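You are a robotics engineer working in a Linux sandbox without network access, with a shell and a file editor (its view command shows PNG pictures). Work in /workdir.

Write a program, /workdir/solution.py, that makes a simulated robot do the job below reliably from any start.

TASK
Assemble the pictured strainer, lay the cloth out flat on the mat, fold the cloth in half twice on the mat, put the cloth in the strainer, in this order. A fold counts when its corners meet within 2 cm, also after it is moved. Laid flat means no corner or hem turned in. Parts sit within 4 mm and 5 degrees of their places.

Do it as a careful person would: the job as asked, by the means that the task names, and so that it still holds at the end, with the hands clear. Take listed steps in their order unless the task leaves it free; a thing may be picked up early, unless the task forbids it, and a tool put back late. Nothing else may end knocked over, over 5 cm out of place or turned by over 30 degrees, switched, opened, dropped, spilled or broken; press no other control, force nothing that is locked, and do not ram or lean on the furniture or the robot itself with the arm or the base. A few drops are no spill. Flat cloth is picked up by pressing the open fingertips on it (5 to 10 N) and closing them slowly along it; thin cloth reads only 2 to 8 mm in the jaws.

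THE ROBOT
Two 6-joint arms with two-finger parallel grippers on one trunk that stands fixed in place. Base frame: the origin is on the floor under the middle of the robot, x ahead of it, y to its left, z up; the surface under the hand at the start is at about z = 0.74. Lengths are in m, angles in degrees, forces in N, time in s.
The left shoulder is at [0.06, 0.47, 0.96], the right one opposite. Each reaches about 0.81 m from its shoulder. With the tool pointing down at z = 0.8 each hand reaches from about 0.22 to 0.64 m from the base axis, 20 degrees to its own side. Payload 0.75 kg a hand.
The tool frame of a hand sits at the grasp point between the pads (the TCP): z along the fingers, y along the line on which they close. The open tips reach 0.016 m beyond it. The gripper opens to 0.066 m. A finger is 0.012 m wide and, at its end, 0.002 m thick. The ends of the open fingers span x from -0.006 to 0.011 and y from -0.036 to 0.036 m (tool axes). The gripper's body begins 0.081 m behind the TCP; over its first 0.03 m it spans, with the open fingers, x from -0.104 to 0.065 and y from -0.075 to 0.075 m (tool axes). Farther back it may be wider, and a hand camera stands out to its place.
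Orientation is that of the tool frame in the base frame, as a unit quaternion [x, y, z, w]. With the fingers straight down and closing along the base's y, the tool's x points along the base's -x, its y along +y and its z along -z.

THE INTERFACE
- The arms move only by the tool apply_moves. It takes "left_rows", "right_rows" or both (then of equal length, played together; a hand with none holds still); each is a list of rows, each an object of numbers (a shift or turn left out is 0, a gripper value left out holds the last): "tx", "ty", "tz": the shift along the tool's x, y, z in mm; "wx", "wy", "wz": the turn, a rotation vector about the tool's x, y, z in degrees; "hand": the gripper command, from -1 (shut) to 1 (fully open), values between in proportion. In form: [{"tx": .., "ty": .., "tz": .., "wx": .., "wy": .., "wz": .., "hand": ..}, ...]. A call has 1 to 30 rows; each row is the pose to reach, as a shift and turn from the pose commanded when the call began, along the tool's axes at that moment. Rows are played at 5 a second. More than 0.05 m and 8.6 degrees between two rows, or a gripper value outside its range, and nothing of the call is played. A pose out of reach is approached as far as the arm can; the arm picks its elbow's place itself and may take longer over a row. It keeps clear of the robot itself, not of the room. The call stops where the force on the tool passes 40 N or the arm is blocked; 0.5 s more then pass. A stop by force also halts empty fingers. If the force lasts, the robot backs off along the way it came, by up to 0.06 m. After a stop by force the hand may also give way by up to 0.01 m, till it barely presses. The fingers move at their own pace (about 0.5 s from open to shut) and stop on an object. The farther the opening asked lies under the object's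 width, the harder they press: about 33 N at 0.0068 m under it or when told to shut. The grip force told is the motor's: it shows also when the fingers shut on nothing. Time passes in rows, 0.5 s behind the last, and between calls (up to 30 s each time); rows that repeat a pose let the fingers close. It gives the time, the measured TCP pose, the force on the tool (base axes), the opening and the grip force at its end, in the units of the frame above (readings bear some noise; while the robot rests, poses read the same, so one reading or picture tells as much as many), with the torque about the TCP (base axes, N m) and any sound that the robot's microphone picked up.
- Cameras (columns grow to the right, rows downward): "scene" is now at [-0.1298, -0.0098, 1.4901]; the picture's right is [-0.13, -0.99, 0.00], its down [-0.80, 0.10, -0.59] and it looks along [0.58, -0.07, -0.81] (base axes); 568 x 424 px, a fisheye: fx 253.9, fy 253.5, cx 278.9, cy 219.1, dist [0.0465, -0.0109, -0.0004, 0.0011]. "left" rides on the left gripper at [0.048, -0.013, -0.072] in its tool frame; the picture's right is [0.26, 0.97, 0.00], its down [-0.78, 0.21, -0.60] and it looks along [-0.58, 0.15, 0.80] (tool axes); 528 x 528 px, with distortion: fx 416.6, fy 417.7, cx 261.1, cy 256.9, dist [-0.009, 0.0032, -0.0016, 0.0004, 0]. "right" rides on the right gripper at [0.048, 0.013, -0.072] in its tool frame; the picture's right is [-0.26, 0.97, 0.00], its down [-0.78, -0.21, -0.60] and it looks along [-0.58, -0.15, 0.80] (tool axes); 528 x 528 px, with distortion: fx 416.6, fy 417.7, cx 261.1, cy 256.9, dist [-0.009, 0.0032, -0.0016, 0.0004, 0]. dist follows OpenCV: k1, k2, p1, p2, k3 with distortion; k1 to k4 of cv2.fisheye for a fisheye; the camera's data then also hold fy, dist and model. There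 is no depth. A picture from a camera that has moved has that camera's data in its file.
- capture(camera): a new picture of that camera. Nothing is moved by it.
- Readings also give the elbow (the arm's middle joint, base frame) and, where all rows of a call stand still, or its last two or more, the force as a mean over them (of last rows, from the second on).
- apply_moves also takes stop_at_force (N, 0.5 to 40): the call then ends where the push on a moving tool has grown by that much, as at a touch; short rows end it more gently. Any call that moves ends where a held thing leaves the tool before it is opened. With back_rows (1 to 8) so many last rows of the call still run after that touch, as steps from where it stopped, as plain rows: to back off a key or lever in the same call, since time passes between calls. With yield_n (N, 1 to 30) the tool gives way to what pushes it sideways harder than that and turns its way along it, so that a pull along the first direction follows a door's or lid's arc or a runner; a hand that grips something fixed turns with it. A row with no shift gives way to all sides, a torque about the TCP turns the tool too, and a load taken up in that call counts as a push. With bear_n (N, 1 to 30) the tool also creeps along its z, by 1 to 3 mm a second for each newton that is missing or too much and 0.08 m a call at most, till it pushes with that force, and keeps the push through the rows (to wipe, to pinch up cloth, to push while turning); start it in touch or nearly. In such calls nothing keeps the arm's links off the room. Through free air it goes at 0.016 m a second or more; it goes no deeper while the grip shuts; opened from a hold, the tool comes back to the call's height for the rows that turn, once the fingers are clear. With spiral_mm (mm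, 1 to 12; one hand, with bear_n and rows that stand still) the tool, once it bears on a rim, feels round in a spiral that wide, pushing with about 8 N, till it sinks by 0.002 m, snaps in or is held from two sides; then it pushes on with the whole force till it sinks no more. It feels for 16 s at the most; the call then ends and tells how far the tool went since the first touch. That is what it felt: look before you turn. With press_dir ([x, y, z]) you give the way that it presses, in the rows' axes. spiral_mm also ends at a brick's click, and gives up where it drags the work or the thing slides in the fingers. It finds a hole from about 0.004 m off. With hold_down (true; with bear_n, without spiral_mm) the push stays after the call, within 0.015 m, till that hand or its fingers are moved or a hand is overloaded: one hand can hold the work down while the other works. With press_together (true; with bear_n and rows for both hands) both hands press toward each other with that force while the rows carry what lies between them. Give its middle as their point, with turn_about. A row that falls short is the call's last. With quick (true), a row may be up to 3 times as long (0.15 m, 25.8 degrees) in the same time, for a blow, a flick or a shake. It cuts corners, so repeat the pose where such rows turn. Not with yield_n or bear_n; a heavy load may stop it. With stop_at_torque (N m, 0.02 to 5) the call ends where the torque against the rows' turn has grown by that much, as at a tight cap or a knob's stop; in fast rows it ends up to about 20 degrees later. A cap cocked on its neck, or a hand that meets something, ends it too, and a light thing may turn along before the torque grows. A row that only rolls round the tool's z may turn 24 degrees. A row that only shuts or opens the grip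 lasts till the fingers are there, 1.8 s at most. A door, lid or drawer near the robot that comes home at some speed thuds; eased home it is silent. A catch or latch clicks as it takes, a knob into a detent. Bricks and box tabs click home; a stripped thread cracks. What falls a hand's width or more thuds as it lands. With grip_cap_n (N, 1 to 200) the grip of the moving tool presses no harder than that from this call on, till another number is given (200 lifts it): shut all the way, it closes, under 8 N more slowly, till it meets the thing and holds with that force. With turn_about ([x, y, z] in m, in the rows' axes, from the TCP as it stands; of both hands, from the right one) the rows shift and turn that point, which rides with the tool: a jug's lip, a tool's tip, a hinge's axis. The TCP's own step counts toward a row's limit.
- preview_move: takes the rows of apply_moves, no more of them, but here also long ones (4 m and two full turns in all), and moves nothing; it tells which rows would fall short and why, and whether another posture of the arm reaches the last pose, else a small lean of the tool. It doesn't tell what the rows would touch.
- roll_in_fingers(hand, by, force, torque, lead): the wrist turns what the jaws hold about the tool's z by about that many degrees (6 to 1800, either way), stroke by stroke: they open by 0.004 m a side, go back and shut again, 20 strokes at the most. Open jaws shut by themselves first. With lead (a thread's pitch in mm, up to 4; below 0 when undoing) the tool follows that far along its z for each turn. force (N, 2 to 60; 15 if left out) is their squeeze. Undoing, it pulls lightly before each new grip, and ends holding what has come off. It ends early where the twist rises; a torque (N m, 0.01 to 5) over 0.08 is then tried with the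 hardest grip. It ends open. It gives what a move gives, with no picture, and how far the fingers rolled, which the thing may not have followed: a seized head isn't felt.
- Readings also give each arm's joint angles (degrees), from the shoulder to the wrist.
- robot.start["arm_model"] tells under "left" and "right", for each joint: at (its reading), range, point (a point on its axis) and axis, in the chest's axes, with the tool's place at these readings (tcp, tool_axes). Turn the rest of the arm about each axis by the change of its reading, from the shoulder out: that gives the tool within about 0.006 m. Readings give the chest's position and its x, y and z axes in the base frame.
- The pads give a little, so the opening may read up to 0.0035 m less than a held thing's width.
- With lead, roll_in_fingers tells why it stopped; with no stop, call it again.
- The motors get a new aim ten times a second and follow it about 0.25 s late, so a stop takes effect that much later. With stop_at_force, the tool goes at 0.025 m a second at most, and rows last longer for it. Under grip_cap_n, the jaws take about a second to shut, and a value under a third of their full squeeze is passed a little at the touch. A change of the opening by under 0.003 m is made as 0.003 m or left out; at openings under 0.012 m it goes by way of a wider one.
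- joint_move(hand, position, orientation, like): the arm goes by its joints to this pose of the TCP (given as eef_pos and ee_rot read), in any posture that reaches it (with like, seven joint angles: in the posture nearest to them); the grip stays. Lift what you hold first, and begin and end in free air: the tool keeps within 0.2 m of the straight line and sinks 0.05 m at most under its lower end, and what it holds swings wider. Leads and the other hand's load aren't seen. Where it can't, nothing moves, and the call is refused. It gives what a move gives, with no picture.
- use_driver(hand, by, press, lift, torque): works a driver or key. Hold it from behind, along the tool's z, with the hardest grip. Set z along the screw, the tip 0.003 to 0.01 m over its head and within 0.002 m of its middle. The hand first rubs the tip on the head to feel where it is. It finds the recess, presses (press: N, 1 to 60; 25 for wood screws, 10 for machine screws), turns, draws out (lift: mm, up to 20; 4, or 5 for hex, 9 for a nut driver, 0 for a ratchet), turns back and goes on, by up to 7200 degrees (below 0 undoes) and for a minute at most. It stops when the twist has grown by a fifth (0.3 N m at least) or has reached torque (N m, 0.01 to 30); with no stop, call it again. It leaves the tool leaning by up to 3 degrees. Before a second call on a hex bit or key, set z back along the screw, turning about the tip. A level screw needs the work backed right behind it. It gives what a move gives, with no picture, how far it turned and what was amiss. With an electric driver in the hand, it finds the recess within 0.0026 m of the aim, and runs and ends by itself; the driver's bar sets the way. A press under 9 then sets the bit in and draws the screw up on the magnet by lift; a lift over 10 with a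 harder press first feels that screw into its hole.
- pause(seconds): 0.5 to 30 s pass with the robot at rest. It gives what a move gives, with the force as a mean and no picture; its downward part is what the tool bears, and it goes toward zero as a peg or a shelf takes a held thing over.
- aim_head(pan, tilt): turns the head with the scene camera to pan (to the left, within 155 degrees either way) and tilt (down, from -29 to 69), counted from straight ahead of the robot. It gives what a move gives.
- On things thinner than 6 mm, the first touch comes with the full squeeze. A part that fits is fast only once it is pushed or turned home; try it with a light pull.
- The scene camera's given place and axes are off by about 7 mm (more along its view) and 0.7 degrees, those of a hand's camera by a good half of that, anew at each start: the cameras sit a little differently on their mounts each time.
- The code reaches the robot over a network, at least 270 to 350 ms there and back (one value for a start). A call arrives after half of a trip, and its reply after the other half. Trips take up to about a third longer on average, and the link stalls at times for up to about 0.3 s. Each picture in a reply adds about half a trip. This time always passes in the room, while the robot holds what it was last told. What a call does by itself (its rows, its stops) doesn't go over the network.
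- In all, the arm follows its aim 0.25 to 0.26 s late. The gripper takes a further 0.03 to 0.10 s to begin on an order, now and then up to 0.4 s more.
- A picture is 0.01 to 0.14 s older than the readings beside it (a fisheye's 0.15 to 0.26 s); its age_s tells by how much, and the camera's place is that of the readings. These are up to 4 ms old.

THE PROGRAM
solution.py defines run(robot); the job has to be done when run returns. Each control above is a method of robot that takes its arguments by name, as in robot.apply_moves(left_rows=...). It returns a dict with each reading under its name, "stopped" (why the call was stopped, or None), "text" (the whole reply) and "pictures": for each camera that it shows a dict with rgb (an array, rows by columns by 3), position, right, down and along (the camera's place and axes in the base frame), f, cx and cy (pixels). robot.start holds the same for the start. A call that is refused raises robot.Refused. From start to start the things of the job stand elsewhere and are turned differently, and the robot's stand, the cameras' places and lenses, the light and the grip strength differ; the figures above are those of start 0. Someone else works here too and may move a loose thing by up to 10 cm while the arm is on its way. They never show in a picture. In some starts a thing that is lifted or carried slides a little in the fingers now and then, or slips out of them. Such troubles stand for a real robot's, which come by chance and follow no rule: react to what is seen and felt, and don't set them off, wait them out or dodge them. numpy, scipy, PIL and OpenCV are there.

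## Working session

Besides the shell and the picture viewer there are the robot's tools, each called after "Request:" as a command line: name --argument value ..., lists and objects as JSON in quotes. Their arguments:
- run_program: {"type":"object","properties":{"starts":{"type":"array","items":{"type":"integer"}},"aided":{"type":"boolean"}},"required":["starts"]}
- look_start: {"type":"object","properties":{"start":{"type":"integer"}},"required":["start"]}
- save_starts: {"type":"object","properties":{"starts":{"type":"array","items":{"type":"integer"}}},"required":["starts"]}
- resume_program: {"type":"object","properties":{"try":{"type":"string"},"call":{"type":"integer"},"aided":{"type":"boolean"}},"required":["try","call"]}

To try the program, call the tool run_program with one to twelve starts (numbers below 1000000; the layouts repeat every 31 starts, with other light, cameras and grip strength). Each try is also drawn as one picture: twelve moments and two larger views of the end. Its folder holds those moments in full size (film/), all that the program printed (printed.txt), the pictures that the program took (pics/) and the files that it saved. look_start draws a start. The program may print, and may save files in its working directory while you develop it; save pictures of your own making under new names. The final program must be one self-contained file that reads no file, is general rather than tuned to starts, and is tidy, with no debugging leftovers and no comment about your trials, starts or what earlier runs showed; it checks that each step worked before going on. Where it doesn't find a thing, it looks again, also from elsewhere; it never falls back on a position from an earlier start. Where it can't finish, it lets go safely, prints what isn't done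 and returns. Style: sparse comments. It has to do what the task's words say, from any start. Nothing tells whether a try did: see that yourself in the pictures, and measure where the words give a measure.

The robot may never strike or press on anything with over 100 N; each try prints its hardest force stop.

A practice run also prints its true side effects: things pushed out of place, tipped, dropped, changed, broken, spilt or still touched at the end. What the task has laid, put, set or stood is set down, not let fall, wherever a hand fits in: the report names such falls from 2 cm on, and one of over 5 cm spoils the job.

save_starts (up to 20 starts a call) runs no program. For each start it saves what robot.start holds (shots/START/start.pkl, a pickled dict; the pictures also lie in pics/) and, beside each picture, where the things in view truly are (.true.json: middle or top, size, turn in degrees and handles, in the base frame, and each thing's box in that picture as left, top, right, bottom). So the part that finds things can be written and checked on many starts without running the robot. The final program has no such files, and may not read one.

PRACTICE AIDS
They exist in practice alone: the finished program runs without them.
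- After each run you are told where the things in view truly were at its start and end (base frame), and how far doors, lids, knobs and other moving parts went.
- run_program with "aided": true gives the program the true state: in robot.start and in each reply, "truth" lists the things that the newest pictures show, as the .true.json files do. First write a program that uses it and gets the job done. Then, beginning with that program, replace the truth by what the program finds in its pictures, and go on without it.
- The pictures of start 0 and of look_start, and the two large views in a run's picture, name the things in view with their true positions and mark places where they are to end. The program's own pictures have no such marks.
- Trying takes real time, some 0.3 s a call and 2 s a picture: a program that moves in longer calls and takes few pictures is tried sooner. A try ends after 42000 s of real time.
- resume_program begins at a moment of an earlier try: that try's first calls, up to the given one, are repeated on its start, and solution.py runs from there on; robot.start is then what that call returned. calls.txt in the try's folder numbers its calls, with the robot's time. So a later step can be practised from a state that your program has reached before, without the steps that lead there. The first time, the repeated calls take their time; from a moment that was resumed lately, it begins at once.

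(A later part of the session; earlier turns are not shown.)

```bash
cd /workdir && cat src/10_core.py && cat build.py && cat replay.py
```

```text
"""Assemble the strainer, lay the cloth flat, fold it twice and put it in the strainer."""
import collections
import contextlib
import functools
import itertools

import cv2
import numpy as np
from scipy.ndimage import map_coordinates, maximum_filter1d
from scipy.spatial.transform import Rotation

TABLE = 0.74
MAT_TOP = TABLE + 0.004
UP = np.array([0.0, 0.0, 1.0])


class Failed(Exception):
    """A step that could not be completed."""


# ---------------------------------------------------------------- geometry

def unit(v):
    v = np.asarray(v, float)
    return v / np.maximum(np.linalg.norm(v, axis=-1, keepdims=True), 1e-12)


def norm(v):
    return np.linalg.norm(v, axis=-1)


def turn(rotvec):
    return cv2.Rodrigues(np.asarray(rotvec, float))[0]


def rotvec(R):
    return Rotation.from_matrix(R).as_rotvec()


def spin(degrees):
    return turn(UP * np.radians(degrees))


def heading(v):
    return np.degrees(np.arctan2(v[1], v[0]))


def toward(degrees):
    return spin(degrees)[:, 0]


def wrap(degrees, period=360):
    return (degrees + period / 2) % period - period / 2


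def at(p, z):
    return np.array([p[0], p[1], z], float)


def pose(p, R=np.eye(3)):
    T = np.eye(4)
    T[:3, :3], T[:3, 3] = R, p
    return T


def apply(T, points):
    return np.asarray(points, float) @ T[:3, :3].T + T[:3, 3]


def inverse(T):
    return pose(-T[:3, :3].T @ T[:3, 3], T[:3, :3].T)


def shifted(T, v):
    return pose(T[:3, 3] + v, T[:3, :3])


def backed(T, distance):
    return shifted(T, -T[:3, 2] * distance)


def nudged(T, x):
    """T shifted by x[:3] and turned about its own origin by x[3:], in base axes."""
    return pose(T[:3, 3] + x[:3], turn(x[3:]) @ T[:3, :3])


def difference(A, B):
    """The nudge that takes B to A."""
    return np.r_[A[:3, 3] - B[:3, 3], rotvec(A[:3, :3] @ B[:3, :3].T)]


def orthonormal(M):
    U, _, V = np.linalg.svd(np.asarray(M, float))
    return U @ V


def tool_down(yaw, lean=0.0, lean_heading=None):
    """Fingers down, the hand camera looking along yaw; the tips then swung by lean toward lean_heading."""
    axis = np.cross(toward(yaw if lean_heading is None else lean_heading), UP)
    return turn(axis * np.radians(lean)) @ spin(yaw) @ np.diag([-1.0, 1.0, -1.0])


def least_squares(residuals, x, scale=1.0, steps=5):
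    """Gauss-Newton with Cauchy weights; x is in units of its prior spread about zero."""
    x = np.array(x, float)
    for _ in range(steps):
        r = residuals(x)
        J = np.stack([(residuals(x + 1e-3 * e) - r) / 1e-3 for e in np.eye(len(x))], 1)
        w = 1 / (1 + (r / scale) ** 2)
        x -= np.linalg.solve(J.T @ (J * w[:, None]) + np.eye(len(x)), J.T @ (w * r) + x)
    return x


def disc(radius):
    size = 2 * int(round(radius)) + 1
    return cv2.getStructuringElement(cv2.MORPH_ELLIPSE, (size, size))


def blur(image, sigma):
    return cv2.GaussianBlur(np.asarray(image, np.float32), (0, 0), sigma)


def largest(mask):
    count, labels, stats, _ = cv2.connectedComponentsWithStats(mask.astype(np.uint8))
    if count < 2:
        return np.zeros(mask.shape, bool)
    return labels == 1 + np.argmax(stats[1:, cv2.CC_STAT_AREA])


# ---------------------------------------------------------------- pictures

class View:
    """One picture with its lens, its pose T and colour features."""

    def __init__(self, picture, balance, hidden=None):
        self.raw = np.asarray(picture['rgb'])[..., :3]
        axes = np.array([picture['right'], picture['down'], picture['along']]).T
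        self.given = self.T = pose(picture['position'], orthonormal(axes))
        self.f = np.array([picture['f'], picture.get('fy', picture['f'])])
        self.c = np.array([picture['cx'], picture['cy']])
        self.dist = np.array(picture['dist'], float)
        self.fisheye = picture['model'] == 'fisheye'
        self.hidden = np.zeros(self.raw.shape[:2], bool) if hidden is None else hidden
        self.develop(balance)

    def develop(self, balance):
        self.rgb = self.raw.astype(np.float32) * np.float32(balance)
        logs = np.log(blur(self.rgb, 0.5 if self.fisheye else 0.8) + 4)
        self.red = logs[..., 0] - logs[..., 1]
        self.blue = logs[..., 2] - logs[..., 1]
        self.light = logs[..., 1]
        self.dark = self.raw.max(2) < 55

    @property
    def eye(self):
        return self.T[:3, 3]

    def project(self, points):
        X = (np.asarray(points, float) - self.eye) @ self.T[:3, :3]
        d = self.dist
        if self.fisheye:
            r = np.hypot(X[..., 0], X[..., 1]) + 1e-12
            t = np.arctan2(r, X[..., 2])
            gain = t * np.polyval([d[3], d[2], d[1], d[0], 1], t * t) / r
            return X[..., :2] * gain[..., None] * self.f + self.c
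        z = np.maximum(X[..., 2], 1e-3)
        x, y = X[..., 0] / z, X[..., 1] / z
        r2 = np.minimum(x * x + y * y, 2)
        k = np.polyval([d[4], d[1], d[0], 1], r2)
        u = x * k + 2 * d[2] * x * y + d[3] * (r2 + 2 * x * x)
        v = y * k + 2 * d[3] * x * y + d[2] * (r2 + 2 * y * y)
        return np.stack([u, v], -1) * self.f + self.c

    def own_rays(self, pixels):
        K = np.array([[self.f[0], 0, self.c[0]], [0, self.f[1], self.c[1]], [0, 0, 1]])
        undistort = cv2.fisheye.undistortPoints if self.fisheye else cv2.undistortPoints
        flat = undistort(np.asarray(pixels, float).reshape(-1, 1, 2), K, self.dist).reshape(-1, 2)
        return np.c_[flat, np.ones(len(flat))]

    def land(self, own_rays, z):
        rays = own_rays @ self.T[:3, :3].T
        return self.eye + rays * ((z - self.eye[2]) / rays[:, 2])[:, None]

    @staticmethod
    def sample(image, pixels, outside=0.0):
        return map_coordinates(np.asarray(image, np.float32), [pixels[..., 1], pixels[..., 0]], order=1, cval=outside)


class Plan:
    """A level grid onto which pictures are mapped; rows run along x, columns along y."""

    def __init__(self, centre, half_x, half_y, step):
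        self.step = step
        self.origin = np.array([centre[0] - half_x, centre[1] - half_y])
        self.z = centre[2]
        self.shape = (int(round(2 * half_x / step)) + 1, int(round(2 * half_y / step)) + 1)
        self.points = self.place(np.stack(np.indices(self.shape), -1))

    def place(self, cells):
        xy = self.origin + np.asarray(cells) * self.step
        return np.concatenate([xy, np.full(xy.shape[:-1] + (1,), self.z)], -1)

    def cell(self, points):
        return (np.asarray(points)[..., :2] - self.origin) / self.step

    def map(self, view, *images):
        """The images on the grid, and last where the view sees it."""
        uv = view.project(self.points).astype(np.float32)
        maps = [cv2.remap(np.asarray(i, np.float32), uv, None, cv2.INTER_LINEAR) for i in images + (~view.hidden,)]
        return maps[:-1] + [maps[-1] > 0.99]

    def read(self, image, points):
        return View.sample(image, self.cell(points)[..., ::-1])

    def box(self, mask):
        """Middle, side lengths and heading of the smallest rectangle round the mask."""
        centre, size, angle = cv2.minAreaRect(np.argwhere(mask).astype(np.float32))
        return self.place(centre), np.array(size) * self.step, angle

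"""build.py MAIN [final | RUN:CALL...]: concatenates src/ with the given main into solution.py; starts embed stored calibrations"""
import sys,glob,re,pickle,zlib,base64
main=sys.argv[1]; final=sys.argv[2:]==['final']
parts=[f for f in sorted(glob.glob('/workdir/src/[0-8]*.py')) if not(final and 'dbg' in f)]+main.split('+')
s=''.join(open(f).read() for f in parts)
if final: s=''.join(l for l in s.splitlines(True) if not l.rstrip().endswith('# DBG')); s=re.sub(r'\n{4,}','\n\n\n',s).rstrip()+'\n'
else:
    states={}
    for spec in sys.argv[2:]:
        run,call=spec.split(':'); t=[float(l.split()[1]) for l in open(f'/workdir/runs/{run}/calls.txt') if l.split()[0]==call][0]
        states[t]=pickle.load(open(f"/workdir/state/{re.search(r'start([0-9]+)',run)[1]}.pkl",'rb'))[1]
    s+='\n\nrun = recorded(run)\nSTATES = '+repr(base64.b64encode(zlib.compress(pickle.dumps(states))).decode())+'\n'
open('/workdir/solution.py','w').write(s); compile(s,'solution.py','exec')
"""replay.py RUN_DIR [draw]: runs solution.py on the logged replies of a try"""
import sys,os,pickle,glob,cv2,numpy as np,runpy,shutil
class End(BaseException): pass
class Fake:
    class Refused(Exception): pass
    def __init__(s,d):
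        s.start,s.calls,s.notes=pickle.load(open(d+'/log.pkl','rb')); s.i=0
        s.pics=[f for f in sorted(glob.glob(d+'/pics/*.png'),key=lambda f:int(os.path.basename(f).split('_')[0])) if not os.path.basename(f).startswith('000_')]
        n=sum(len(c[2]['pictures']) for c in s.calls if not isinstance(c[2],str)); s.pics=s.pics[len(s.pics)-n:]; s.k=0
    def __getattr__(s,name):
        def call(**k):
            if s.i>=len(s.calls) or s.calls[s.i][0]!=name: raise End(f'replay ends at call {s.i}')
            r=s.calls[s.i][2]; s.i+=1
            if isinstance(r,str): raise s.Refused(r)
            r=dict(r); r['pictures']={c:dict(p) for c,p in r['pictures'].items()}
            for c,p in r['pictures'].items():
                assert c in s.pics[s.k]; p['rgb']=cv2.imread(s.pics[s.k])[...,::-1].copy(); s.k+=1
            return r
        return call
def module(path='/workdir/solution.py'):
    os.environ.setdefault('DBGLOG','/tmp/dbg.txt')
    import importlib.util
    sp=importlib.util.spec_from_file_location('sol',path); m=importlib.util.module_from_spec(sp); sp.loader.exec_module(m); return m
if __name__=='__main__':
    if len(sys.argv)>2:
        shutil.rmtree('/workdir/draw',ignore_errors=True); os.makedirs('/workdir/draw'); os.environ['DRAW']='/workdir/draw'
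    try: module().run(Fake(sys.argv[1]))
    except End as e: print(e)
```

```bash
cd /workdir && cat src/50_assembly.py && cat src/40_parts.py
```

```text
# ---------------------------------------------------------------- assembling

SQUARE_IN_HAND = np.r_[0.004, 0.008, 0.003, np.radians([4, 0.5, 2])]
IN_HAND = np.r_[0.004, 0.008, 0.003, np.radians([4, 12, 2])]
NEAR_SEAT = np.r_[0.004, 0.004, 0.004, np.radians([2, 6, 1.5])]


def finger_points(opening):
    return np.array([[x * (0.006 + 0.15 * back), side * (opening / 2 + outer * (0.002 + 0.42 * back)), TIP - back]
                     for back in np.arange(0, 0.07, 0.004) for side in (1, -1) for x in (1, -1) for outer in (0, 1)])


def plan_grasp(arm, middle, looks, thickness, depth, rolls, obstacles, tilt=0):
    """The most upright reachable tool pose astride a bar that keeps the fingers off the obstacles, and its opening."""
    best = np.inf, None, None
    for look, roll, pitch in itertools.product(looks, rolls, range(-24, 25, 6)):
        cost = abs(roll) / 8 + abs(pitch) / 12
        R = turn(toward(look) * np.radians(tilt + roll)) @ tool_down(look, pitch)
        T = pose(middle + R[:, 2] * (depth - TIP), R)
        if cost > best[0] or any(arm.reach(S, margin=4) is None for S in (T, shifted(T, UP * 0.07), backed(T, 0.09))):
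            continue
        opening = thickness * (np.cos(np.radians(roll)) + abs(np.sin(np.radians(roll)))) + 0.012
        room = min([1] + [shape.distance(S, apply(T, finger_points(opening))) for shape, S in obstacles])
        cost += 700 * max(0, 0.004 - room) + abs(arm.reach(T)[5]) / 10
        if cost < best[0]:
            best = cost, T, opening
    if best[1] is None:
        raise Failed(f'a part lies out of the {arm.name} arm\'s reach')
    return best[1:]


def squared(held):
    """A held rail's pose once its sides lie flat against the pads."""
    across = held[:3, 0] * np.sign(held[1, 0])
    R = turn(unit(np.cross(across, [0, 1, 0])) * np.arccos(np.clip(across[1], -1, 1))) @ held[:3, :3]
    return pose(apply(held, [0, 0, 0.016]) * [1, 0, 1] - R[:, 2] * 0.016, R)


def offset(shape, A, B):
    return norm(apply(A, shape.points) - apply(B, shape.points)).max()


class Assembly:
    def __init__(self, rig, mat):
        self.rig, self.mat = rig, mat
        self.dish = None
        self.filled = []
        self.loose = []
        self.notch_heading = None
        self.side_yaws = [-62, -92]

    def fixed(self):
        return [(DISH, self.dish)] + [(RAIL, self.dish @ seat) for seat in self.filled]

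    def stand_by(self):
        self.rig.travel({self.rig.left: pose([0.3, self.mat[1, 3] + 0.2, 1.0], tool_down(-65, 10))}, FULL_OPEN)

    def side_views(self, target):
        """The left hand's pictures from two sides of the dish. They renew its pose while no sieve hides its rim."""
        self.side_yaws.reverse()
        views = sum((self.rig.look_at(self.rig.left, target, yaw, 15, 0.37, 0) for yaw in self.side_yaws), [])
        dish, agree = fit([DISH_RIM], views, self.dish, ON_TABLE, (0.008, 0.004, 0.002), self.fixed()[1:])
        dbg('side dish', len(views), agree, mm(difference(dish, self.dish)))  # DBG
        if agree > 0.25 and len(self.filled) < 3:
            self.dish = dish
        return views

    def close_on(self, arm, grasp, opening, widths):
        """Go down to the grasp and shut; if the jaws do not hold what they should, come back up."""
        rig = self.rig
        rig.move(arm, backed(grasp, 0.035), width=opening)
        rig.settle([arm], 0.0012, 0.7, 3)
        if rig.move(arm, grasp, step=0.012) and (rig.settle([arm], 0.0015, 0.7, 2) or rig.arrived(arm, 0.005, 2)):
            dbg('at grasp', mm(difference(arm.tool(), grasp)), arm.width, opening)  # DBG
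            rig.grip([arm], 0)
            dbg('gripped', arm.width, arm.grip_force, mm(difference(arm.tool(), grasp)))  # DBG
            if widths[0] < arm.width < widths[1]:
                return True
            rig.grip([arm], opening)
        rig.move(arm, backed(grasp, 0.09))
        return False

    def let_go(self, arm, opening):
        self.rig.grip([arm], opening)
        self.rig.move(arm, backed(arm.tool(arm.goal), 0.04), step=0.015)
        self.rig.rise(arm, 0.07, FULL_OPEN)

    def measure_held(self, shapes, held, target):
        """The held part's pose in the right hand, or None if it is not seen there."""
        views, tool = self.side_views(target), self.rig.right.tool()
        best, square = (0, None), shapes == [RAIL] and self.rig.right.width < 0.0165
        if square:
            held = squared(held)
        for slide, tilt in itertools.product((0, -0.02, 0.02), (0, -0.12, 0.12)):
            guess = tool @ pose([slide, 0, 0], turn([0, tilt, 0])) @ held
            part, agree = fit(shapes, views, guess, SQUARE_IN_HAND if square else IN_HAND, others=self.fixed())
            best = max(best, (agree, part), key=lambda b: b[0])
            if agree > 0.6:
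                break
        dbg('held', best[0], best[1] is not None and mm(difference(best[1], tool @ held)))  # DBG
        return inverse(tool) @ best[1] if best[0] > 0.3 else None

    def lower_into(self, shapes, held, seat, hover):
        """Bring the held part over its seat, line it up and ease it in. False if it left the hand on the way."""
        rig, arm = self.rig, self.rig.right
        for _ in range(4):
            if not rig.move(arm, shifted(self.dish @ seat, UP * hover) @ inverse(held), step=0.03) or arm.width < 0.003:
                return False
            measured = self.measure_held(shapes, held, (self.dish @ seat)[:3, 3] + UP * 0.03)
            if measured is None:
                continue
            change, held = offset(shapes[0], held, measured), measured
            if change > 0.015:
                continue
            rig.move(arm, shifted(self.dish @ seat, UP * 0.02) @ inverse(held), step=0.008)
            rig.settle([arm], 0.0009, 0.35, 3)
            if self.ease_in(held, self.dish @ seat):
                return True
            rig.rise(arm, hover)
        return rig.move(arm, shifted(self.dish @ seat, UP * 0.009) @ inverse(held), step=0.008)

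    def ease_in(self, held, seat):
        """Down by a few millimetres at a time, with a wiggle that grows while the part is held up."""
        rig, arm = self.rig, self.rig.right
        height, stuck = 0.0155, 0
        for _ in range(14):
            level = shifted(seat, UP * max(height - 0.003, -0.001))
            size = 1 + 0.4 * stuck
            wiggle = [(0, 0, 0), (1.8, 0, 0), (0, 1.4, 0.7), (-1.8, 0, 0), (0, -1.4, -0.7), (0, 0, 0)]
            poses = [nudged(level, size * np.array([x / 1000, y / 1000, 0, 0, 0, np.radians(a)])) for x, y, a in wiggle]
            if not rig.move(arm, *(T @ inverse(held) for T in poses), step=0.01) or arm.width < 0.003:
                return False
            before, height = height, (arm.tool() @ held)[2, 3] - seat[2, 3]
            dbg('eased', stuck, mm(difference(arm.tool() @ held, seat)))  # DBG
            if max(before, height) < 0.0017 or (before < 0.003 and height < 0.001):
                return True
            stuck = stuck + 1 if before - height < 0.001 else 0
            if stuck > 3:
                return height < 0.0018
        return False

    def inspect(self, shapes, seat):
        """Where the released part is seen (None if not near its seat), and whether it sits in the seat."""
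        views = self.side_views((self.dish @ seat)[:3, 3] + UP * 0.02)
        part, agree = fit(shapes, views, self.dish @ seat, NEAR_SEAT, others=self.fixed())
        dbg('inspect', agree, mm(difference(part, self.dish @ seat)), offset(shapes[0], part, self.dish @ seat))  # DBG
        return (part, offset(shapes[0], part, self.dish @ seat) < 0.0035) if agree > 0.35 else (None, False)

    # ------------------------------------------------------------ rails

    def survey(self):
        rig = self.rig
        rig.park()
        self.dish, views = find_dish(rig, self.filled)
        for yaw, shift in ((-90, 0.0), (90, 0.05)):
            views += rig.look_at(rig.right, [0.65, self.dish[1, 3] + shift, TABLE], yaw, -15, 0.42, -0.2)
        self.loose = find_rails(views, self.dish, self.mat, 3 - len(self.filled), self.fixed())
        self.loose.sort(key=lambda T: T[0, 3])
        dbg('true rails', [(t['centre'], t['yaw']) for t in truth('bearer rail') or []])  # DBG

    def take_rail(self, rail, spread):
        """Pick the rail up; returns its pose in the hand, or None."""
        rig, arm = self.rig, self.rig.right
        obstacles = self.fixed() + [(RAIL, T) for T in self.loose]

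        def plan(rail):
            look = wrap(heading(rail[:, 0]), 180) - 90
            tilt = np.degrees(np.arctan2(np.cross(UP, rail[:3, 2]) @ toward(look), rail[2, 2]))
            return plan_grasp(arm, apply(rail, [0, 0, 0.016]), [look], 0.016, 0.0085, range(-44, 45, 4), obstacles, 0.6 * tilt)

        rig.travel({arm: backed(plan(rail)[0], 0.09)}, FULL_OPEN)
        seen, agree = fit([RAIL], [rig.look(arm)], rail, spread, (0.008, 0.004, 0.002), obstacles)
        dbg('rail again', agree, mm(difference(seen, rail)))  # DBG
        if agree < 0.4:
            return None
        grasp, opening = plan(seen)
        dbg('grasp', grasp[:3, 3], grasp[:3, 2], opening)  # DBG
        if not self.close_on(arm, grasp, opening, (0.011, 0.025)):
            return None
        held = inverse(arm.tool()) @ seen
        if arm.width > 0.0165 and grasp[2, 2] > -0.9:
            # Caught by its edges at a slant: stand it where the hand can take it from above.
            nearer = shifted(grasp, [min(0, max(self.dish[0, 3] + 0.27 - seen[0, 3], -0.08)), 0, 0])
            rig.move(arm, shifted(grasp, UP * 0.008), shifted(nearer, UP * 0.008), nearer, step=0.01)
        elif rig.rise(arm, TABLE + 0.072 - seen[2, 3]):
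            return squared(held) if arm.width < 0.0165 else held

    def place_rail(self, seat):
        rig, rail = self.rig, None
        for _ in range(8):
            spread = NEAR_SEAT
            if rail is None:
                if not self.loose:
                    self.survey()
                if not self.loose:
                    continue
                rail, spread = self.loose.pop(0), ON_TABLE
            self.stand_by()
            held, rail = self.take_rail(rail, spread), None
            if held is not None:
                self.lower_into([RAIL], held, seat, 0.034)
                self.let_go(rig.right, 0.03)
                rail, done = self.inspect([RAIL], seat)
                if done:
                    self.filled.append(seat)
                    return
            if rail is None:
                self.let_go(rig.right, 0.03)
                self.loose = []
        raise Failed('a rail could not be set into its notches')

    # ------------------------------------------------------------ sieve

    def ground(self, p):
        return MAT_TOP if np.abs(apply(inverse(self.mat), p)[:2]).max() < MAT_HALF else TABLE

    def sight_sieve(self, arm, place, distance=0.36):
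        for _ in range(2):
            views = self.rig.look_at(arm, at(place, 0.776), arm.bearing(place), -18, distance, -0.2)
            sieve = find_sieve(views, place, self.ground(place)) if views else None
            if sieve is None or norm(sieve[:2, 3] - place[:2]) < 0.06:
                break
            place = sieve[:3, 3]
        return sieve

    def notch_side(self, sieve):
        """The sieve's pose with the notched walls on its y axis."""
        options, views = [sieve, sieve @ pose([0, 0, 0], spin(90))], []
        for yaw in (45, 80, 15):
            look = yaw + heading(sieve[:, 0])
            views += self.rig.look_at(self.rig.left, sieve[:3, 3] - toward(look) * 0.08, look, 12, 0.33, 0)
            contrasts = [notch_contrast(views, T) for T in options]
            dbg('notches', len(views), contrasts)  # DBG
            if abs(contrasts[0] - contrasts[1]) > 0.15:
                break
        return options[int(np.argmax(contrasts))]

    def take_sieve(self, arm, sieve, wall):
        """Grip the middle of a wall (its heading from the sieve's x); returns the sieve's pose in the hand, or None."""
        def plan(sieve):
            looks = heading(sieve[:, 0]) + wall + np.array([90, -90])
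            return plan_grasp(arm, apply(sieve, toward(wall) * 0.1045 + UP * 0.026), looks, 0.012, 0.01, [0], [])

        self.rig.travel({arm: backed(plan(sieve)[0], 0.1)}, FULL_OPEN)
        seen, agree = fit([SIEVE_RIM], [self.rig.look(arm)], sieve, ON_TABLE, (0.006, 0.003, 0.002))
        dbg('sieve again', agree, mm(difference(seen, sieve)))  # DBG
        if agree > 0.4 and self.close_on(arm, *plan(seen), (0.003, 0.011)):
            return inverse(arm.tool()) @ seen

    def fetch_sieve(self, place):
        """The left hand stands the sieve on the mat, where the right hand reaches it, with its notches along y."""
        rig, arm = self.rig, self.rig.left
        for shift in (0.33, 0.1, 0.5) if self.notch_heading is None else (0.05, 0.33, 0.5):
            sieve = self.sight_sieve(arm, self.mat[:3, 3] + [-0.06, shift, 0], 0.42)
            if sieve is not None:
                break
        else:
            return False
        if self.notch_heading is None:
            sieve = self.notch_side(sieve)
            rig.rise(arm, 0.06)
        elif abs(wrap(heading(sieve[:, 0]) - self.notch_heading, 180)) > 45:
            sieve = sieve @ pose([0, 0, 0], spin(90))
        if norm(apply(sieve, [0, 0.1, 0]) - arm.shoulder) > norm(apply(sieve, [0, -0.1, 0]) - arm.shoulder) or sieve[1, 1] < -0.8:
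            sieve = sieve @ pose([0, 0, 0], spin(180))
        held = self.take_sieve(arm, sieve, 90)
        if held is None:
            return False
        start, high = arm.tool(arm.goal) @ held, MAT_TOP + 0.035
        clear = at([place[0, 3], self.mat[1, 3] + 0.03], high)
        turns = [pose(clear, spin(a)) for a in np.linspace(heading(start[:, 0]), heading(place[:, 0]), 5)]
        route = [shifted(start, UP * 0.04)] + turns + [shifted(place, UP * 0.035)]
        carried = rig.move(arm, *(T @ inverse(held) for T in route), step=0.025)
        dbg('carried', carried, arm.width, mm(difference(arm.tool(), arm.tool(arm.goal))))  # DBG
        self.notch_heading = heading((arm.tool() @ held)[:, 0])
        if carried:
            rig.move(arm, place @ inverse(held), step=0.007, force=-2 * UP)
        self.let_go(arm, 0.026)
        return carried

    def place_sieve(self):
        rig, arm = self.rig, self.rig.right
        middle = self.mat[:3, 3]
        place = pose([middle[0] - 0.065, np.clip(0, middle[1] - 0.05, middle[1] + 0.05), MAT_TOP], self.dish[:3, :3])
        sieve = None
        for _ in range(8):
            if sieve is None:
                rig.park()
                if not self.fetch_sieve(place):
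                    continue
                rig.park(rig.left)
                sieve = self.sight_sieve(arm, place[:3, 3])
                if sieve is None:
                    continue
            else:
                self.stand_by()
            held, sieve = self.take_sieve(arm, sieve, 180), None
            if held is None:
                continue
            if rig.rise(arm, TABLE + 0.095 - (arm.tool() @ held)[2, 3]):
                self.lower_into([SIEVE, SIEVE_RIM], held, SIEVE_SEAT, 0.04)
            self.let_go(arm, 0.024)
            sieve, done = self.inspect([SIEVE, SIEVE_RIM], SIEVE_SEAT)
            if done:
                return
        raise Failed('the sieve could not be set on the rails')


def assemble(rig, mat):
    """Returns the sieve's pose."""
    work = Assembly(rig, mat)
    for seat in RAIL_SEATS:
        work.place_rail(seat)
    work.place_sieve()
    rig.park()
    return work.dish @ SIEVE_SEAT


# ---------------------------------------------------------------- the parts of the strainer

def mirrored(*boxes):
    """The boxes and their mirror images in y."""
    return list(boxes) + [[(a[0], -b[1], a[2]), (b[0], -a[1], b[2])] for a, b in boxes]


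def frame(outer, inner, low, high):
    return mirrored([(-outer, inner, low), (outer, outer, high)]) + [
        [(inner, -outer, low), (outer, outer, high)], [(-outer, -outer, low), (-inner, outer, high)]]


def off_notches(p):
    return (np.abs(p[:, :2]).min(1) < 100) & ((np.abs(p[:, 0]) > 100) | (np.abs(wrap(p[:, 0], 75)) > 13))


def lit_blue(view):
    return blueness(view) + view.light


def lit_wood(view):
    return 0.5 * woodiness(view) + view.light


# Each part's origin is in the middle of its underside. Rails and notches run along y.
DISH = Shape(frame(120, 113, 0, 50), blueness)
DISH_RIM = Shape([[(-120, -120, 47.5), (120, 120, 48)], [(-118, -118, 48), (118, 118, 50)]], lit_blue, off_notches)
RAIL = Shape([[(-8, -136, 8), (8, 136, 24)]] + mirrored([(-8, 122, 0), (8, 136, 8)], [(-8, 110, 24), (8, 136, 34)]), woodiness)
SIEVE = Shape(frame(108, 101, 0, 36), woodiness, lambda p: (np.abs(p[:, :2]).max(1) > 107) & ((p[:, 2] > 1) | off_notches(p)))
SIEVE_RIM = Shape(frame(108, 101, 35.5, 36), lit_wood, lambda p: (p[:, 2] > 35.9) & (np.abs(p[:, :2]).max(1) < 102))
RAIL_SEATS = [pose([x + 0.0012, 0.0006, 0.034]) for x in (-0.075, 0, 0.075)]
SIEVE_SEAT = pose([0, 0, 0.051])
MESH_HEIGHT = 0.011


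def dish_in(views, centre, half_x, half_y):
    plan = Plan(at(centre, TABLE + 0.04), half_x, half_y, 0.004)
    image = cv2.morphologyEx(hull(plan, views, blueness), cv2.MORPH_CLOSE, disc(5))
    bands = [(1, 0, 116, 0, 116), (-0.4, 128, 148, 0, 116), (-0.4, 0, 116, 128, 148)]
    return best_pose(plan, *search(plan, image, bands, range(-42, 45, 3)))


def find_dish(rig, rails):
    """The dish's pose, and a picture from above it. The rails are those seated on it."""
    for tilt in (45, 52):
        rig.take(rig.robot.aim_head(pan=0, tilt=tilt))
        T, score = dish_in([rig.look()], [0.48, -0.2], 0.26, 0.5)
        if score > 0.3:
            views = rig.look_at(rig.right, at(T[:3, 3], 0.79), 0, -18, 0.37, -0.2)
            guesses = [shifted(T, [dx, 0, 0]) for dx in ((0, -0.03, 0.03, -0.06, 0.06) if rails else (0,))]
            T, agree = max((fit([DISH_RIM], views, S, ON_TABLE, (0.02, 0.01, 0.004, 0.002), [(RAIL, S @ seat) for seat in rails])
                            for S in guesses), key=lambda found: found[1])
            dbg('dish', score, agree, T[:3, 3], heading(T[:, 0]), truth('stoneware dish'))  # DBG
            if agree > 0.4:
                return T, views
            rig.park(rig.right)
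    raise Failed('the dish was not found')


def find_rails(views, dish, mat, count, others):
    """Up to count rails that stand on the table."""
    plan = Plan([0.58, dish[1, 3], TABLE + 0.018], 0.42, 0.42, 0.002)
    image = hull(plan, views, woodiness)
    image[np.abs(apply(inverse(mat), plan.points)[..., :2]).max(-1) < MAT_HALF] = 0
    bands = [(1, 0, 5, 0, 132), (-0.5, 14, 20, 0, 132), (-0.2, 0, 6, 142, 156)]
    score, angle = search(plan, image, bands, np.arange(-90, 90, 1.5))
    score[(np.abs(apply(inverse(dish), plan.points)[..., :2]).max(-1) < 0.125) | (plan.points[..., 0] < 0.28)] = 0
    rails = []
    for _ in range(count + 3):
        T, value = best_pose(plan, score, angle)
        own = apply(inverse(T), plan.points)
        score[(np.abs(own[..., 0]) < 0.014) & (np.abs(own[..., 1]) < 0.2)] = 0
        if value < 0.5 or len(rails) == count:
            break
        T, agree = fit([RAIL], views, T, ON_TABLE, (0.008, 0.004, 0.002), others + [(RAIL, S) for S in rails])
        dbg('rail', value, agree, T[:3, 3], heading(T[:, 0]))  # DBG
        if agree > 0.3:
            rails.append(T)
    dbg_image('rails', np.uint8(image * 255))  # DBG
    return rails


def find_sieve(views, centre, z, half=0.3):
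    """The sieve's pose, up to a quarter turn, where it stands at height z."""
    plan = Plan(at(centre, z + 0.036), half, half, 0.002)
    light, wood, seen = plan.map(views[0], views[0].light, woodiness(views[0]))
    ridge = ramp(light - cv2.morphologyEx(light, cv2.MORPH_ERODE, disc(4)), 0.1, 0.5) * wood * seen
    bands = [(0.5, 101, 108, 0, 104), (0.5, 0, 104, 101, 108), (-0.5, 0, 85, 0, 85)]
    T, score = best_pose(plan, *search(plan, ridge, bands, np.arange(-45, 45, 1.5)), z)
    T, agree = fit([SIEVE_RIM], views, T, ON_TABLE, (0.006, 0.003, 0.002))
    dbg_image('sieve', np.uint8(ridge * 255))  # DBG
    dbg('sieve', score, agree, T[:3, 3], heading(T[:, 0]), truth('strainer'))  # DBG
    return T if score > 0.3 and agree > 0.5 else None


def notch_contrast(views, sieve):
    """How much darker or less wooden the notches' places are than the wall beside them, on the walls at +y and -y."""
    values = [0.0]
    for view, side in itertools.product(views, (1, -1)):
        if side * apply(inverse(sieve), view.eye)[1] < 0.16:
            continue
        for x in (-75, 0, 75):
            spots = [[[x + dx + fine, 108 * side, z] for fine in (-3, 0, 3) for z in (2.5, 4, 5.5)] for dx in (0, -17, 17)]
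            pixels = view.project(apply(sieve, np.array(spots) / 1000))
            if view.sample(~view.hidden, pixels).min() > 0.99:
                notch, before, after = view.sample(view.light + 2 * view.red, pixels).mean(1)
                values.append(min(before, after) - notch)
    return np.median(values[1:] or values)
```

```bash
cd /workdir && cat src/70_cloth.py
```

```text
# ---------------------------------------------------------------- handling the cloth

PRESS = 6.0
EMPTY = 0.0007
SAFE_HEIGHT = 0.87
HAND = Shape([[(-8, -22, -30), (8, 22, 0)], [(-18, -46, -81), (18, 46, -30)], [(-35, -76, -102), (35, 76, -76)],
              [(-122, -25, -150), (0, 25, -100)], [(30, -27, -100), (65, 27, -66)], [(-35, -35, -230), (35, 35, -100)]], None, spacing=15)
LEANS = np.array([np.zeros(3)] + [toward(way) * size for size in range(4, 62, 4) for way in range(0, 360, 30)])
# The open fingertips close along a heading and meet at the spot, while the hand slides that way by so much.
# Scoop lowers the finger that comes from outside; slack is how far the heading may be changed.
Pinch = collections.namedtuple('Pinch', 'spot closing opening slide scoop slack', defaults=(0, 0, 0))


def tips(T):
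    return apply(T, [0, 0, TIP])


def hand_gap(A, B):
    return min(HAND.distance(A, apply(B, HAND.points)), HAND.distance(B, apply(A, HAND.points)))


def upright(T):
    """A tool's lean, as a rotation vector in degrees, and its orientation without it."""
    lean = unit(np.cross(T[:3, 2], UP)) * np.degrees(np.arccos(min(1, -T[2, 2])))
    return lean, turn(-np.radians(lean)) @ T[:3, :3]


def pairings(options):
    """Choices of one (cost, poses...) for each arm in which the hands keep apart: their costs and first poses, cheapest first."""
    for choice in sorted(itertools.product(*options.values()), key=lambda c: sum(option[0] for option in c)):
        if len(choice) == 1 or all(hand_gap(A, B) > 0.012 for A, B in zip(choice[0][1:], choice[1][1:])):
            yield sum(option[0] for option in choice), {arm: option[1] for arm, option in zip(options, choice)}


def together(options):
    return next(pairings(options), (np.inf, None))


class Handling:
    """Looking at, pinching, carrying and releasing cloth with one hand or both."""

    def __init__(self, rig, mat, sieve):
        self.rig, self.mat, self.sieve = rig, mat, sieve
        self.middle = mat[:3, 3]
        dish = sieve @ inverse(SIEVE_SEAT)
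        self.obstacles = [(DISH, dish), (SIEVE, sieve)] + [(RAIL, dish @ seat) for seat in RAIL_SEATS]
        self.holding = []

    def ground(self, p):
        if np.abs(apply(inverse(self.sieve), p)[:2]).max() < 0.101:
            return self.sieve[2, 3] + MESH_HEIGHT
        return MAT_TOP if np.abs(apply(inverse(self.mat), p)[:2]).max() < MAT_HALF else TABLE

    def crowding(self, T):
        """A cost for a hand close to the strainer, the table or what stands behind the mat; infinite if too close."""
        body = apply(T, HAND.points)
        low = body[body[:, 2] < 0.85]
        room = body[body[:, 0] > 0.22, 2].min(initial=1) - MAT_TOP + 0.005
        if len(low):
            room = min([room] + [shape.distance(S, low) for shape, S in self.obstacles])
        behind = body[body[:, 1] < self.middle[1] + 0.3] - self.middle
        beyond = (behind[:, 0] - MAT_HALF - 0.15 * behind[:, 2]).max(initial=0)
        return np.inf if room < 0.003 else 100 * (max(0, 0.012 - room) + beyond)

    # ------------------------------------------------------------ free moves

    def apart(self, stages):
        """Whether the hands keep apart on free moves through the stages' poses."""
        joints = [{arm: arm.goal for arm in self.rig.arms}]
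        for goals in stages:
            joints.append(joints[-1] | {arm: arm.reach(T, margin=0) for arm, T in goals.items()})
        return all(q is not None for qs in joints for q in qs.values()) and all(
            hand_gap(*(arm.tool(a[arm] + (b[arm] - a[arm]) * t) for arm in a)) > 0.005
            for a, b in zip(joints, joints[1:]) for t in np.linspace(0.1, 1, 12))

    def go(self, goals, widths=FULL_OPEN):
        """Free moves at a safe height that keep the hands apart."""
        rig = self.rig
        for arm in goals:
            if tips(arm.tool())[2] < SAFE_HEIGHT - 0.02:
                rig.rise(arm, SAFE_HEIGHT - tips(arm.tool(arm.goal))[2])
        free = [arm for arm in rig.arms if arm not in self.holding]
        back = {arm: shifted(arm.tool(arm.goal), [0, 0.09 * arm.side, 0.01]) for arm in free}
        short = {arm: shifted(T, [0, 0.09 * arm.side, 0.01]) for arm, T in goals.items()}
        parked = {arm: rig.parked(arm) for arm in free}
        ways = [[goals], [short, goals], [back, goals], [back, short, goals], [parked, goals], [parked, short, goals]]
        dbg('NO WAY') if not any(map(self.apart, ways)) else None  # DBG
        for way in (next(filter(self.apart, ways), ways[-2]), ways[-2]):
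            if all(rig.travel(stage, widths) for stage in way):
                return
        raise Failed('the hands are in each other\'s way')

    def viewpoints(self, arm, centre, radius, shares=(1, 0.6, 0.2)):
        """Costs and poses from which the hand camera sees a circle on the table, steeply and whole."""
        marks = centre + np.array([toward(way) * radius * size for way in range(0, 360, 30) for size in (0.6, 1)])
        found = []
        for share, lean, row in itertools.product(shares, range(-18, 31, 6), (-0.2, -0.1, 0)):
            T = arm.viewpoint(centre, tool_down(arm.bearing(centre) * share + 70 * min(share, 0), lean), 0.12 + 1.7 * radius, row)
            if T[2, 3] > SAFE_HEIGHT + 0.05 and arm.reach(T, margin=4) is not None:
                own = apply(inverse(T @ arm.mount), marks)
                seen = View.sample(~arm.fingers, own[:, :2] / own[:, 2:] * arm.lens[0] + arm.lens[1])
                found.append((lean / 20 + 10 * (1 - seen.mean()) + self.crowding(T), T))
        return sorted(found, key=lambda option: option[0])[:20]

    def look(self, centre, radius=0.19):
        """Two pictures of the cloth's place: one from each free hand, or both from the hand that gets there."""
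        centre = at(centre, self.ground(centre))
        options = {arm: self.viewpoints(arm, centre, radius) for arm in self.rig.arms if arm not in self.holding}
        options = {arm: found for arm, found in options.items() if found}
        if len(options) == 2 and abs(centre[1]) < 0.2 and together(options)[1]:
            self.go(together(options)[1])
            return Sight([self.rig.look(arm) for arm in options], centre)
        views = []
        for arm in sorted(options, key=lambda arm: options[arm][0][0] - arm.side * centre[1] * 10)[:1]:
            for found in (options[arm], [] if self.holding else self.viewpoints(arm, centre, radius, (-arm.side, arm.side * 0.01 - 0.8))):
                for _, T in found[:1]:
                    self.go({arm: T})
                    views.append(self.rig.look(arm))
        if not views:
            raise Failed('no hand camera gets to see the cloth')
        return Sight(views, centre)

    def find(self, guess=None, radius=0.19):
        """A sight of the whole cloth."""
        def places():
            if guess is not None:
                yield guess
            self.rig.park()
            yield from cloth_places(self.rig.look())
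            yield from (self.middle + [dx, dy, 0] for dx, dy in ((0.08, 0.33), (0, 0), (-0.05, -0.325), (0, 0.55)))

        for place in places():
            with contextlib.suppress(Failed):
                sight = self.look(place, radius)
                if sight.found and not sight.whole:
                    sight = self.look(sight.middle, 0.22)
                if sight.found:
                    return sight
        raise Failed('the cloth was not found')

    # ------------------------------------------------------------ planning

    def grips(self, arm, pinch, flip):
        """Costs and tool poses for the pinch, with the hand camera on one side of the closing line."""
        found = []
        for swerve, lean in itertools.product(np.arange(-pinch.slack, pinch.slack + 1, 15), range(-44, 45, 4)):
            closing = pinch.closing + swerve
            R = turn(np.cross(toward(closing), UP) * np.radians(pinch.scoop)) @ tool_down(closing + flip, lean)
            height = self.ground(pinch.spot) + 0.006 * abs(R[2, 0]) + pinch.opening / 2 * abs(R[2, 1])
            end = pose(at(pinch.spot, height) - R[:, 2] * TIP, R)
            T = shifted(end, -toward(closing) * pinch.slide)
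            if all(arm.reach(S, margin=2) is not None for S in (T, backed(T, 0.05), end)):
                cost = abs(swerve) / 15 + abs(lean) / 20 + abs(wrap(closing + flip - arm.bearing(pinch.spot))) / 120 + self.crowding(T)
                found += [(cost, T, end)] * bool(cost < np.inf and self.crowding(end) < np.inf)
        return found

    def holds(self, arm, point, before, swing, lean):
        """Costs and poses with the fingertips at point that follow the pose before, turned by swing and leaned as wanted."""
        leaned, R = upright(before)
        roll = arm.reach(before, margin=-3)[5]
        twists = (0, 9, -9) if abs(roll) > 2.6 else (0,)
        costs = norm(LEANS - lean) / 10 + (norm(LEANS - leaned) / 12) ** 2
        for i, twist in itertools.product(np.argsort(costs), twists):
            S = turn(np.radians(LEANS[i])) @ spin(swing + twist) @ R
            T = pose(point - S[:, 2] * TIP, S)
            joints = arm.reach(T, margin=2)
            if joints is not None and abs(joints[5] - roll) < 2.8 and self.crowding(T) < 2:
                yield costs[i] + abs(twist) / 10, T

    def plan(self, poses, routes, turns=None, lean=0):
        """Cost and poses that take the fingertips through the routes, turning them about the vertical by so many degrees."""
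        begin = {arm: arm.reach(T, margin=-3) for arm, T in poses.items()}
        if any(q is None for q in begin.values()):
            return np.inf, None
        total, legs = 0, []
        for i in range(len(next(iter(routes.values())))):
            for count in (1, 20, 90):
                cost, leg = together({arm: list(itertools.islice(self.holds(
                    arm, np.array(routes[arm][i], float), T, np.diff(turns[arm], prepend=0)[i] if turns else 0, lean), count))
                    for arm, T in poses.items()})
                if leg:
                    break
            else:
                return np.inf, None
            total, poses, legs = total + cost, leg, legs + [leg]
        try:
            self.rig.lines({arm: [leg[arm] for leg in legs] for arm in poses}, 0.03, begin)
        except Failed:
            return np.inf, None
        return total / len(legs), legs

    def choose(self, pinches, routes=None, turns=None):
        """The cost and the poses of the best way to make the pinches and then follow the routes."""
        options = {(arm, flip): self.grips(arm, pinch, flip) for arm, pinch in pinches.items() for flip in (90, -90)}
        best = np.inf, None
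        for flips in itertools.product((90, -90), repeat=len(pinches)):
            for cost, poses in itertools.islice(pairings({arm: options[arm, flip] for arm, flip in zip(pinches, flips)}), 0, 12, 4):
                if cost < best[0] and self.way_up(poses):
                    cost += self.plan(poses, routes, turns)[0] if routes else 0
                    best = min(best, (cost, poses), key=lambda b: b[0])
                    if cost < np.inf:
                        break
        return best

    # ------------------------------------------------------------ touching

    def way_up(self, poses, sweep=np.zeros(3)):
        """Routes that take the hands from these poses, after a level sweep, up to a safe height."""
        routes = {}
        for arm, T in poses.items():
            p, back = tips(T) + sweep, at(-T[:3, 2], 0)
            routes[arm] = [p, p + back * 0.02 + UP * 0.035, at(p + back * 0.06, max(SAFE_HEIGHT, p[2] + 0.06))][0 if sweep.any() else 1:]
        legs = self.plan(poses, routes)[1]
        return legs and {arm: [leg[arm] for leg in legs] for arm in poses}

    def pinch(self, pinches, poses):
        """Press the open fingertips down and close them slowly. True if every hand then holds cloth."""
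        rig, arms = self.rig, list(poses)
        above = self.way_up(poses)
        self.go({arm: above[arm][-1] for arm in arms}, {arm: pinches[arm].opening for arm in arms})
        rig.follow({arm: [above[arm][0], backed(T, 0.016)] for arm, T in poses.items()}, 0.025)
        rig.settle(arms, 0.002, 1, 2)
        self.holding += arms
        if rig.stopped or not rig.follow({arm: [shifted(T, -UP * 0.001)] for arm, T in poses.items()}, 0.006):
            return False
        rig.play({arm: [arm.goal] * 2 for arm in arms}, None, dict.fromkeys(arms, np.outer([0.5, 1], -PRESS * UP)))
        dbg('pressed', [(arm.name, mm(difference(arm.tool(), T)), last_force(arm), np.round(T[:3, 0], 1), int(norm(upright(T)[0]))) for arm, T in poses.items()])  # DBG
        shares = np.linspace(0, 1, 6)[1:]
        routes = {arm: [shifted(T, at(pinches[arm].spot - tips(T), -pinches[arm].opening / 2 * abs(T[2, 1])) * s) for s in shares]
                  for arm, T in poses.items()}
        rig.play(rig.lines(routes, 0.05), {arm: pinches[arm].opening * (1 - shares) for arm in arms}, dict.fromkeys(arms, -PRESS * UP))
        dbg('pinched', [(arm.name, arm.width, mm(difference(arm.tool(), routes[arm][-1]))[:3]) for arm in arms])  # DBG
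        return self.has_cloth()

    def has_cloth(self):
        return not self.rig.stopped and all(arm.width > EMPTY for arm in self.holding)

    def held_at(self):
        return {arm: tips(arm.tool(arm.goal)) for arm in self.holding}

    def carry(self, routes, turns=None, step=0.025, lean=0):
        """Take the fingertips through the routes. True if the cloth is still held at the end."""
        legs = self.plan({arm: arm.tool(arm.goal) for arm in routes}, routes, turns, lean)[1]
        if legs is None:
            raise Failed('the hands do not reach the cloth\'s place')
        self.rig.follow({arm: [leg[arm] for leg in legs] for arm in routes}, step)
        return self.has_cloth()

    def release(self, way=np.zeros(3), opening=0.03, sweep=0.0, lift=0.0):
        """Open while the hands move along way, which unrolls the pinched hem, and rise."""
        rig, arms = self.rig, self.holding
        self.holding = []
        shares = np.linspace(0, 1, 4)[1:]
        poses = {arm: arm.tool(arm.goal) for arm in arms}
        legs = self.plan(poses, {arm: [tips(T) + way * opening / 2 + UP * lift] for arm, T in poses.items()})[1] or [poses]
        routes = {arm: [nudged(T, difference(legs[0][arm], T) * s) for s in shares] for arm, T in poses.items()}
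        paths = rig.lines(routes, 0.05)
        rig.play(paths, {arm: np.linspace(0, opening, len(path) + 1)[1:] for arm, path in paths.items()})
        dbg_cloth('opened', self, DBG.get('pairs'))  # DBG
        poses = {arm: arm.tool(arm.goal) for arm in arms}
        rig.follow(self.way_up(poses, way * sweep) or self.way_up(poses) or {arm: [shifted(T, UP * 0.1)] for arm, T in poses.items()}, 0.018)

    def put_down(self):
        """Lower whatever the hands still hold, and let go."""
        points = self.held_at()
        with contextlib.suppress(Failed):
            if max(p[2] for p in points.values()) > MAT_TOP + 0.03:
                low = {arm: np.clip(at(p, 0), self.middle + [-0.12, -0.12, 0.02], self.middle + [0.1, 0.35, 0.02]) for arm, p in points.items()}
                self.carry({arm: [at(low[arm], p[2]), low[arm]] for arm, p in points.items()})
        self.release()
```

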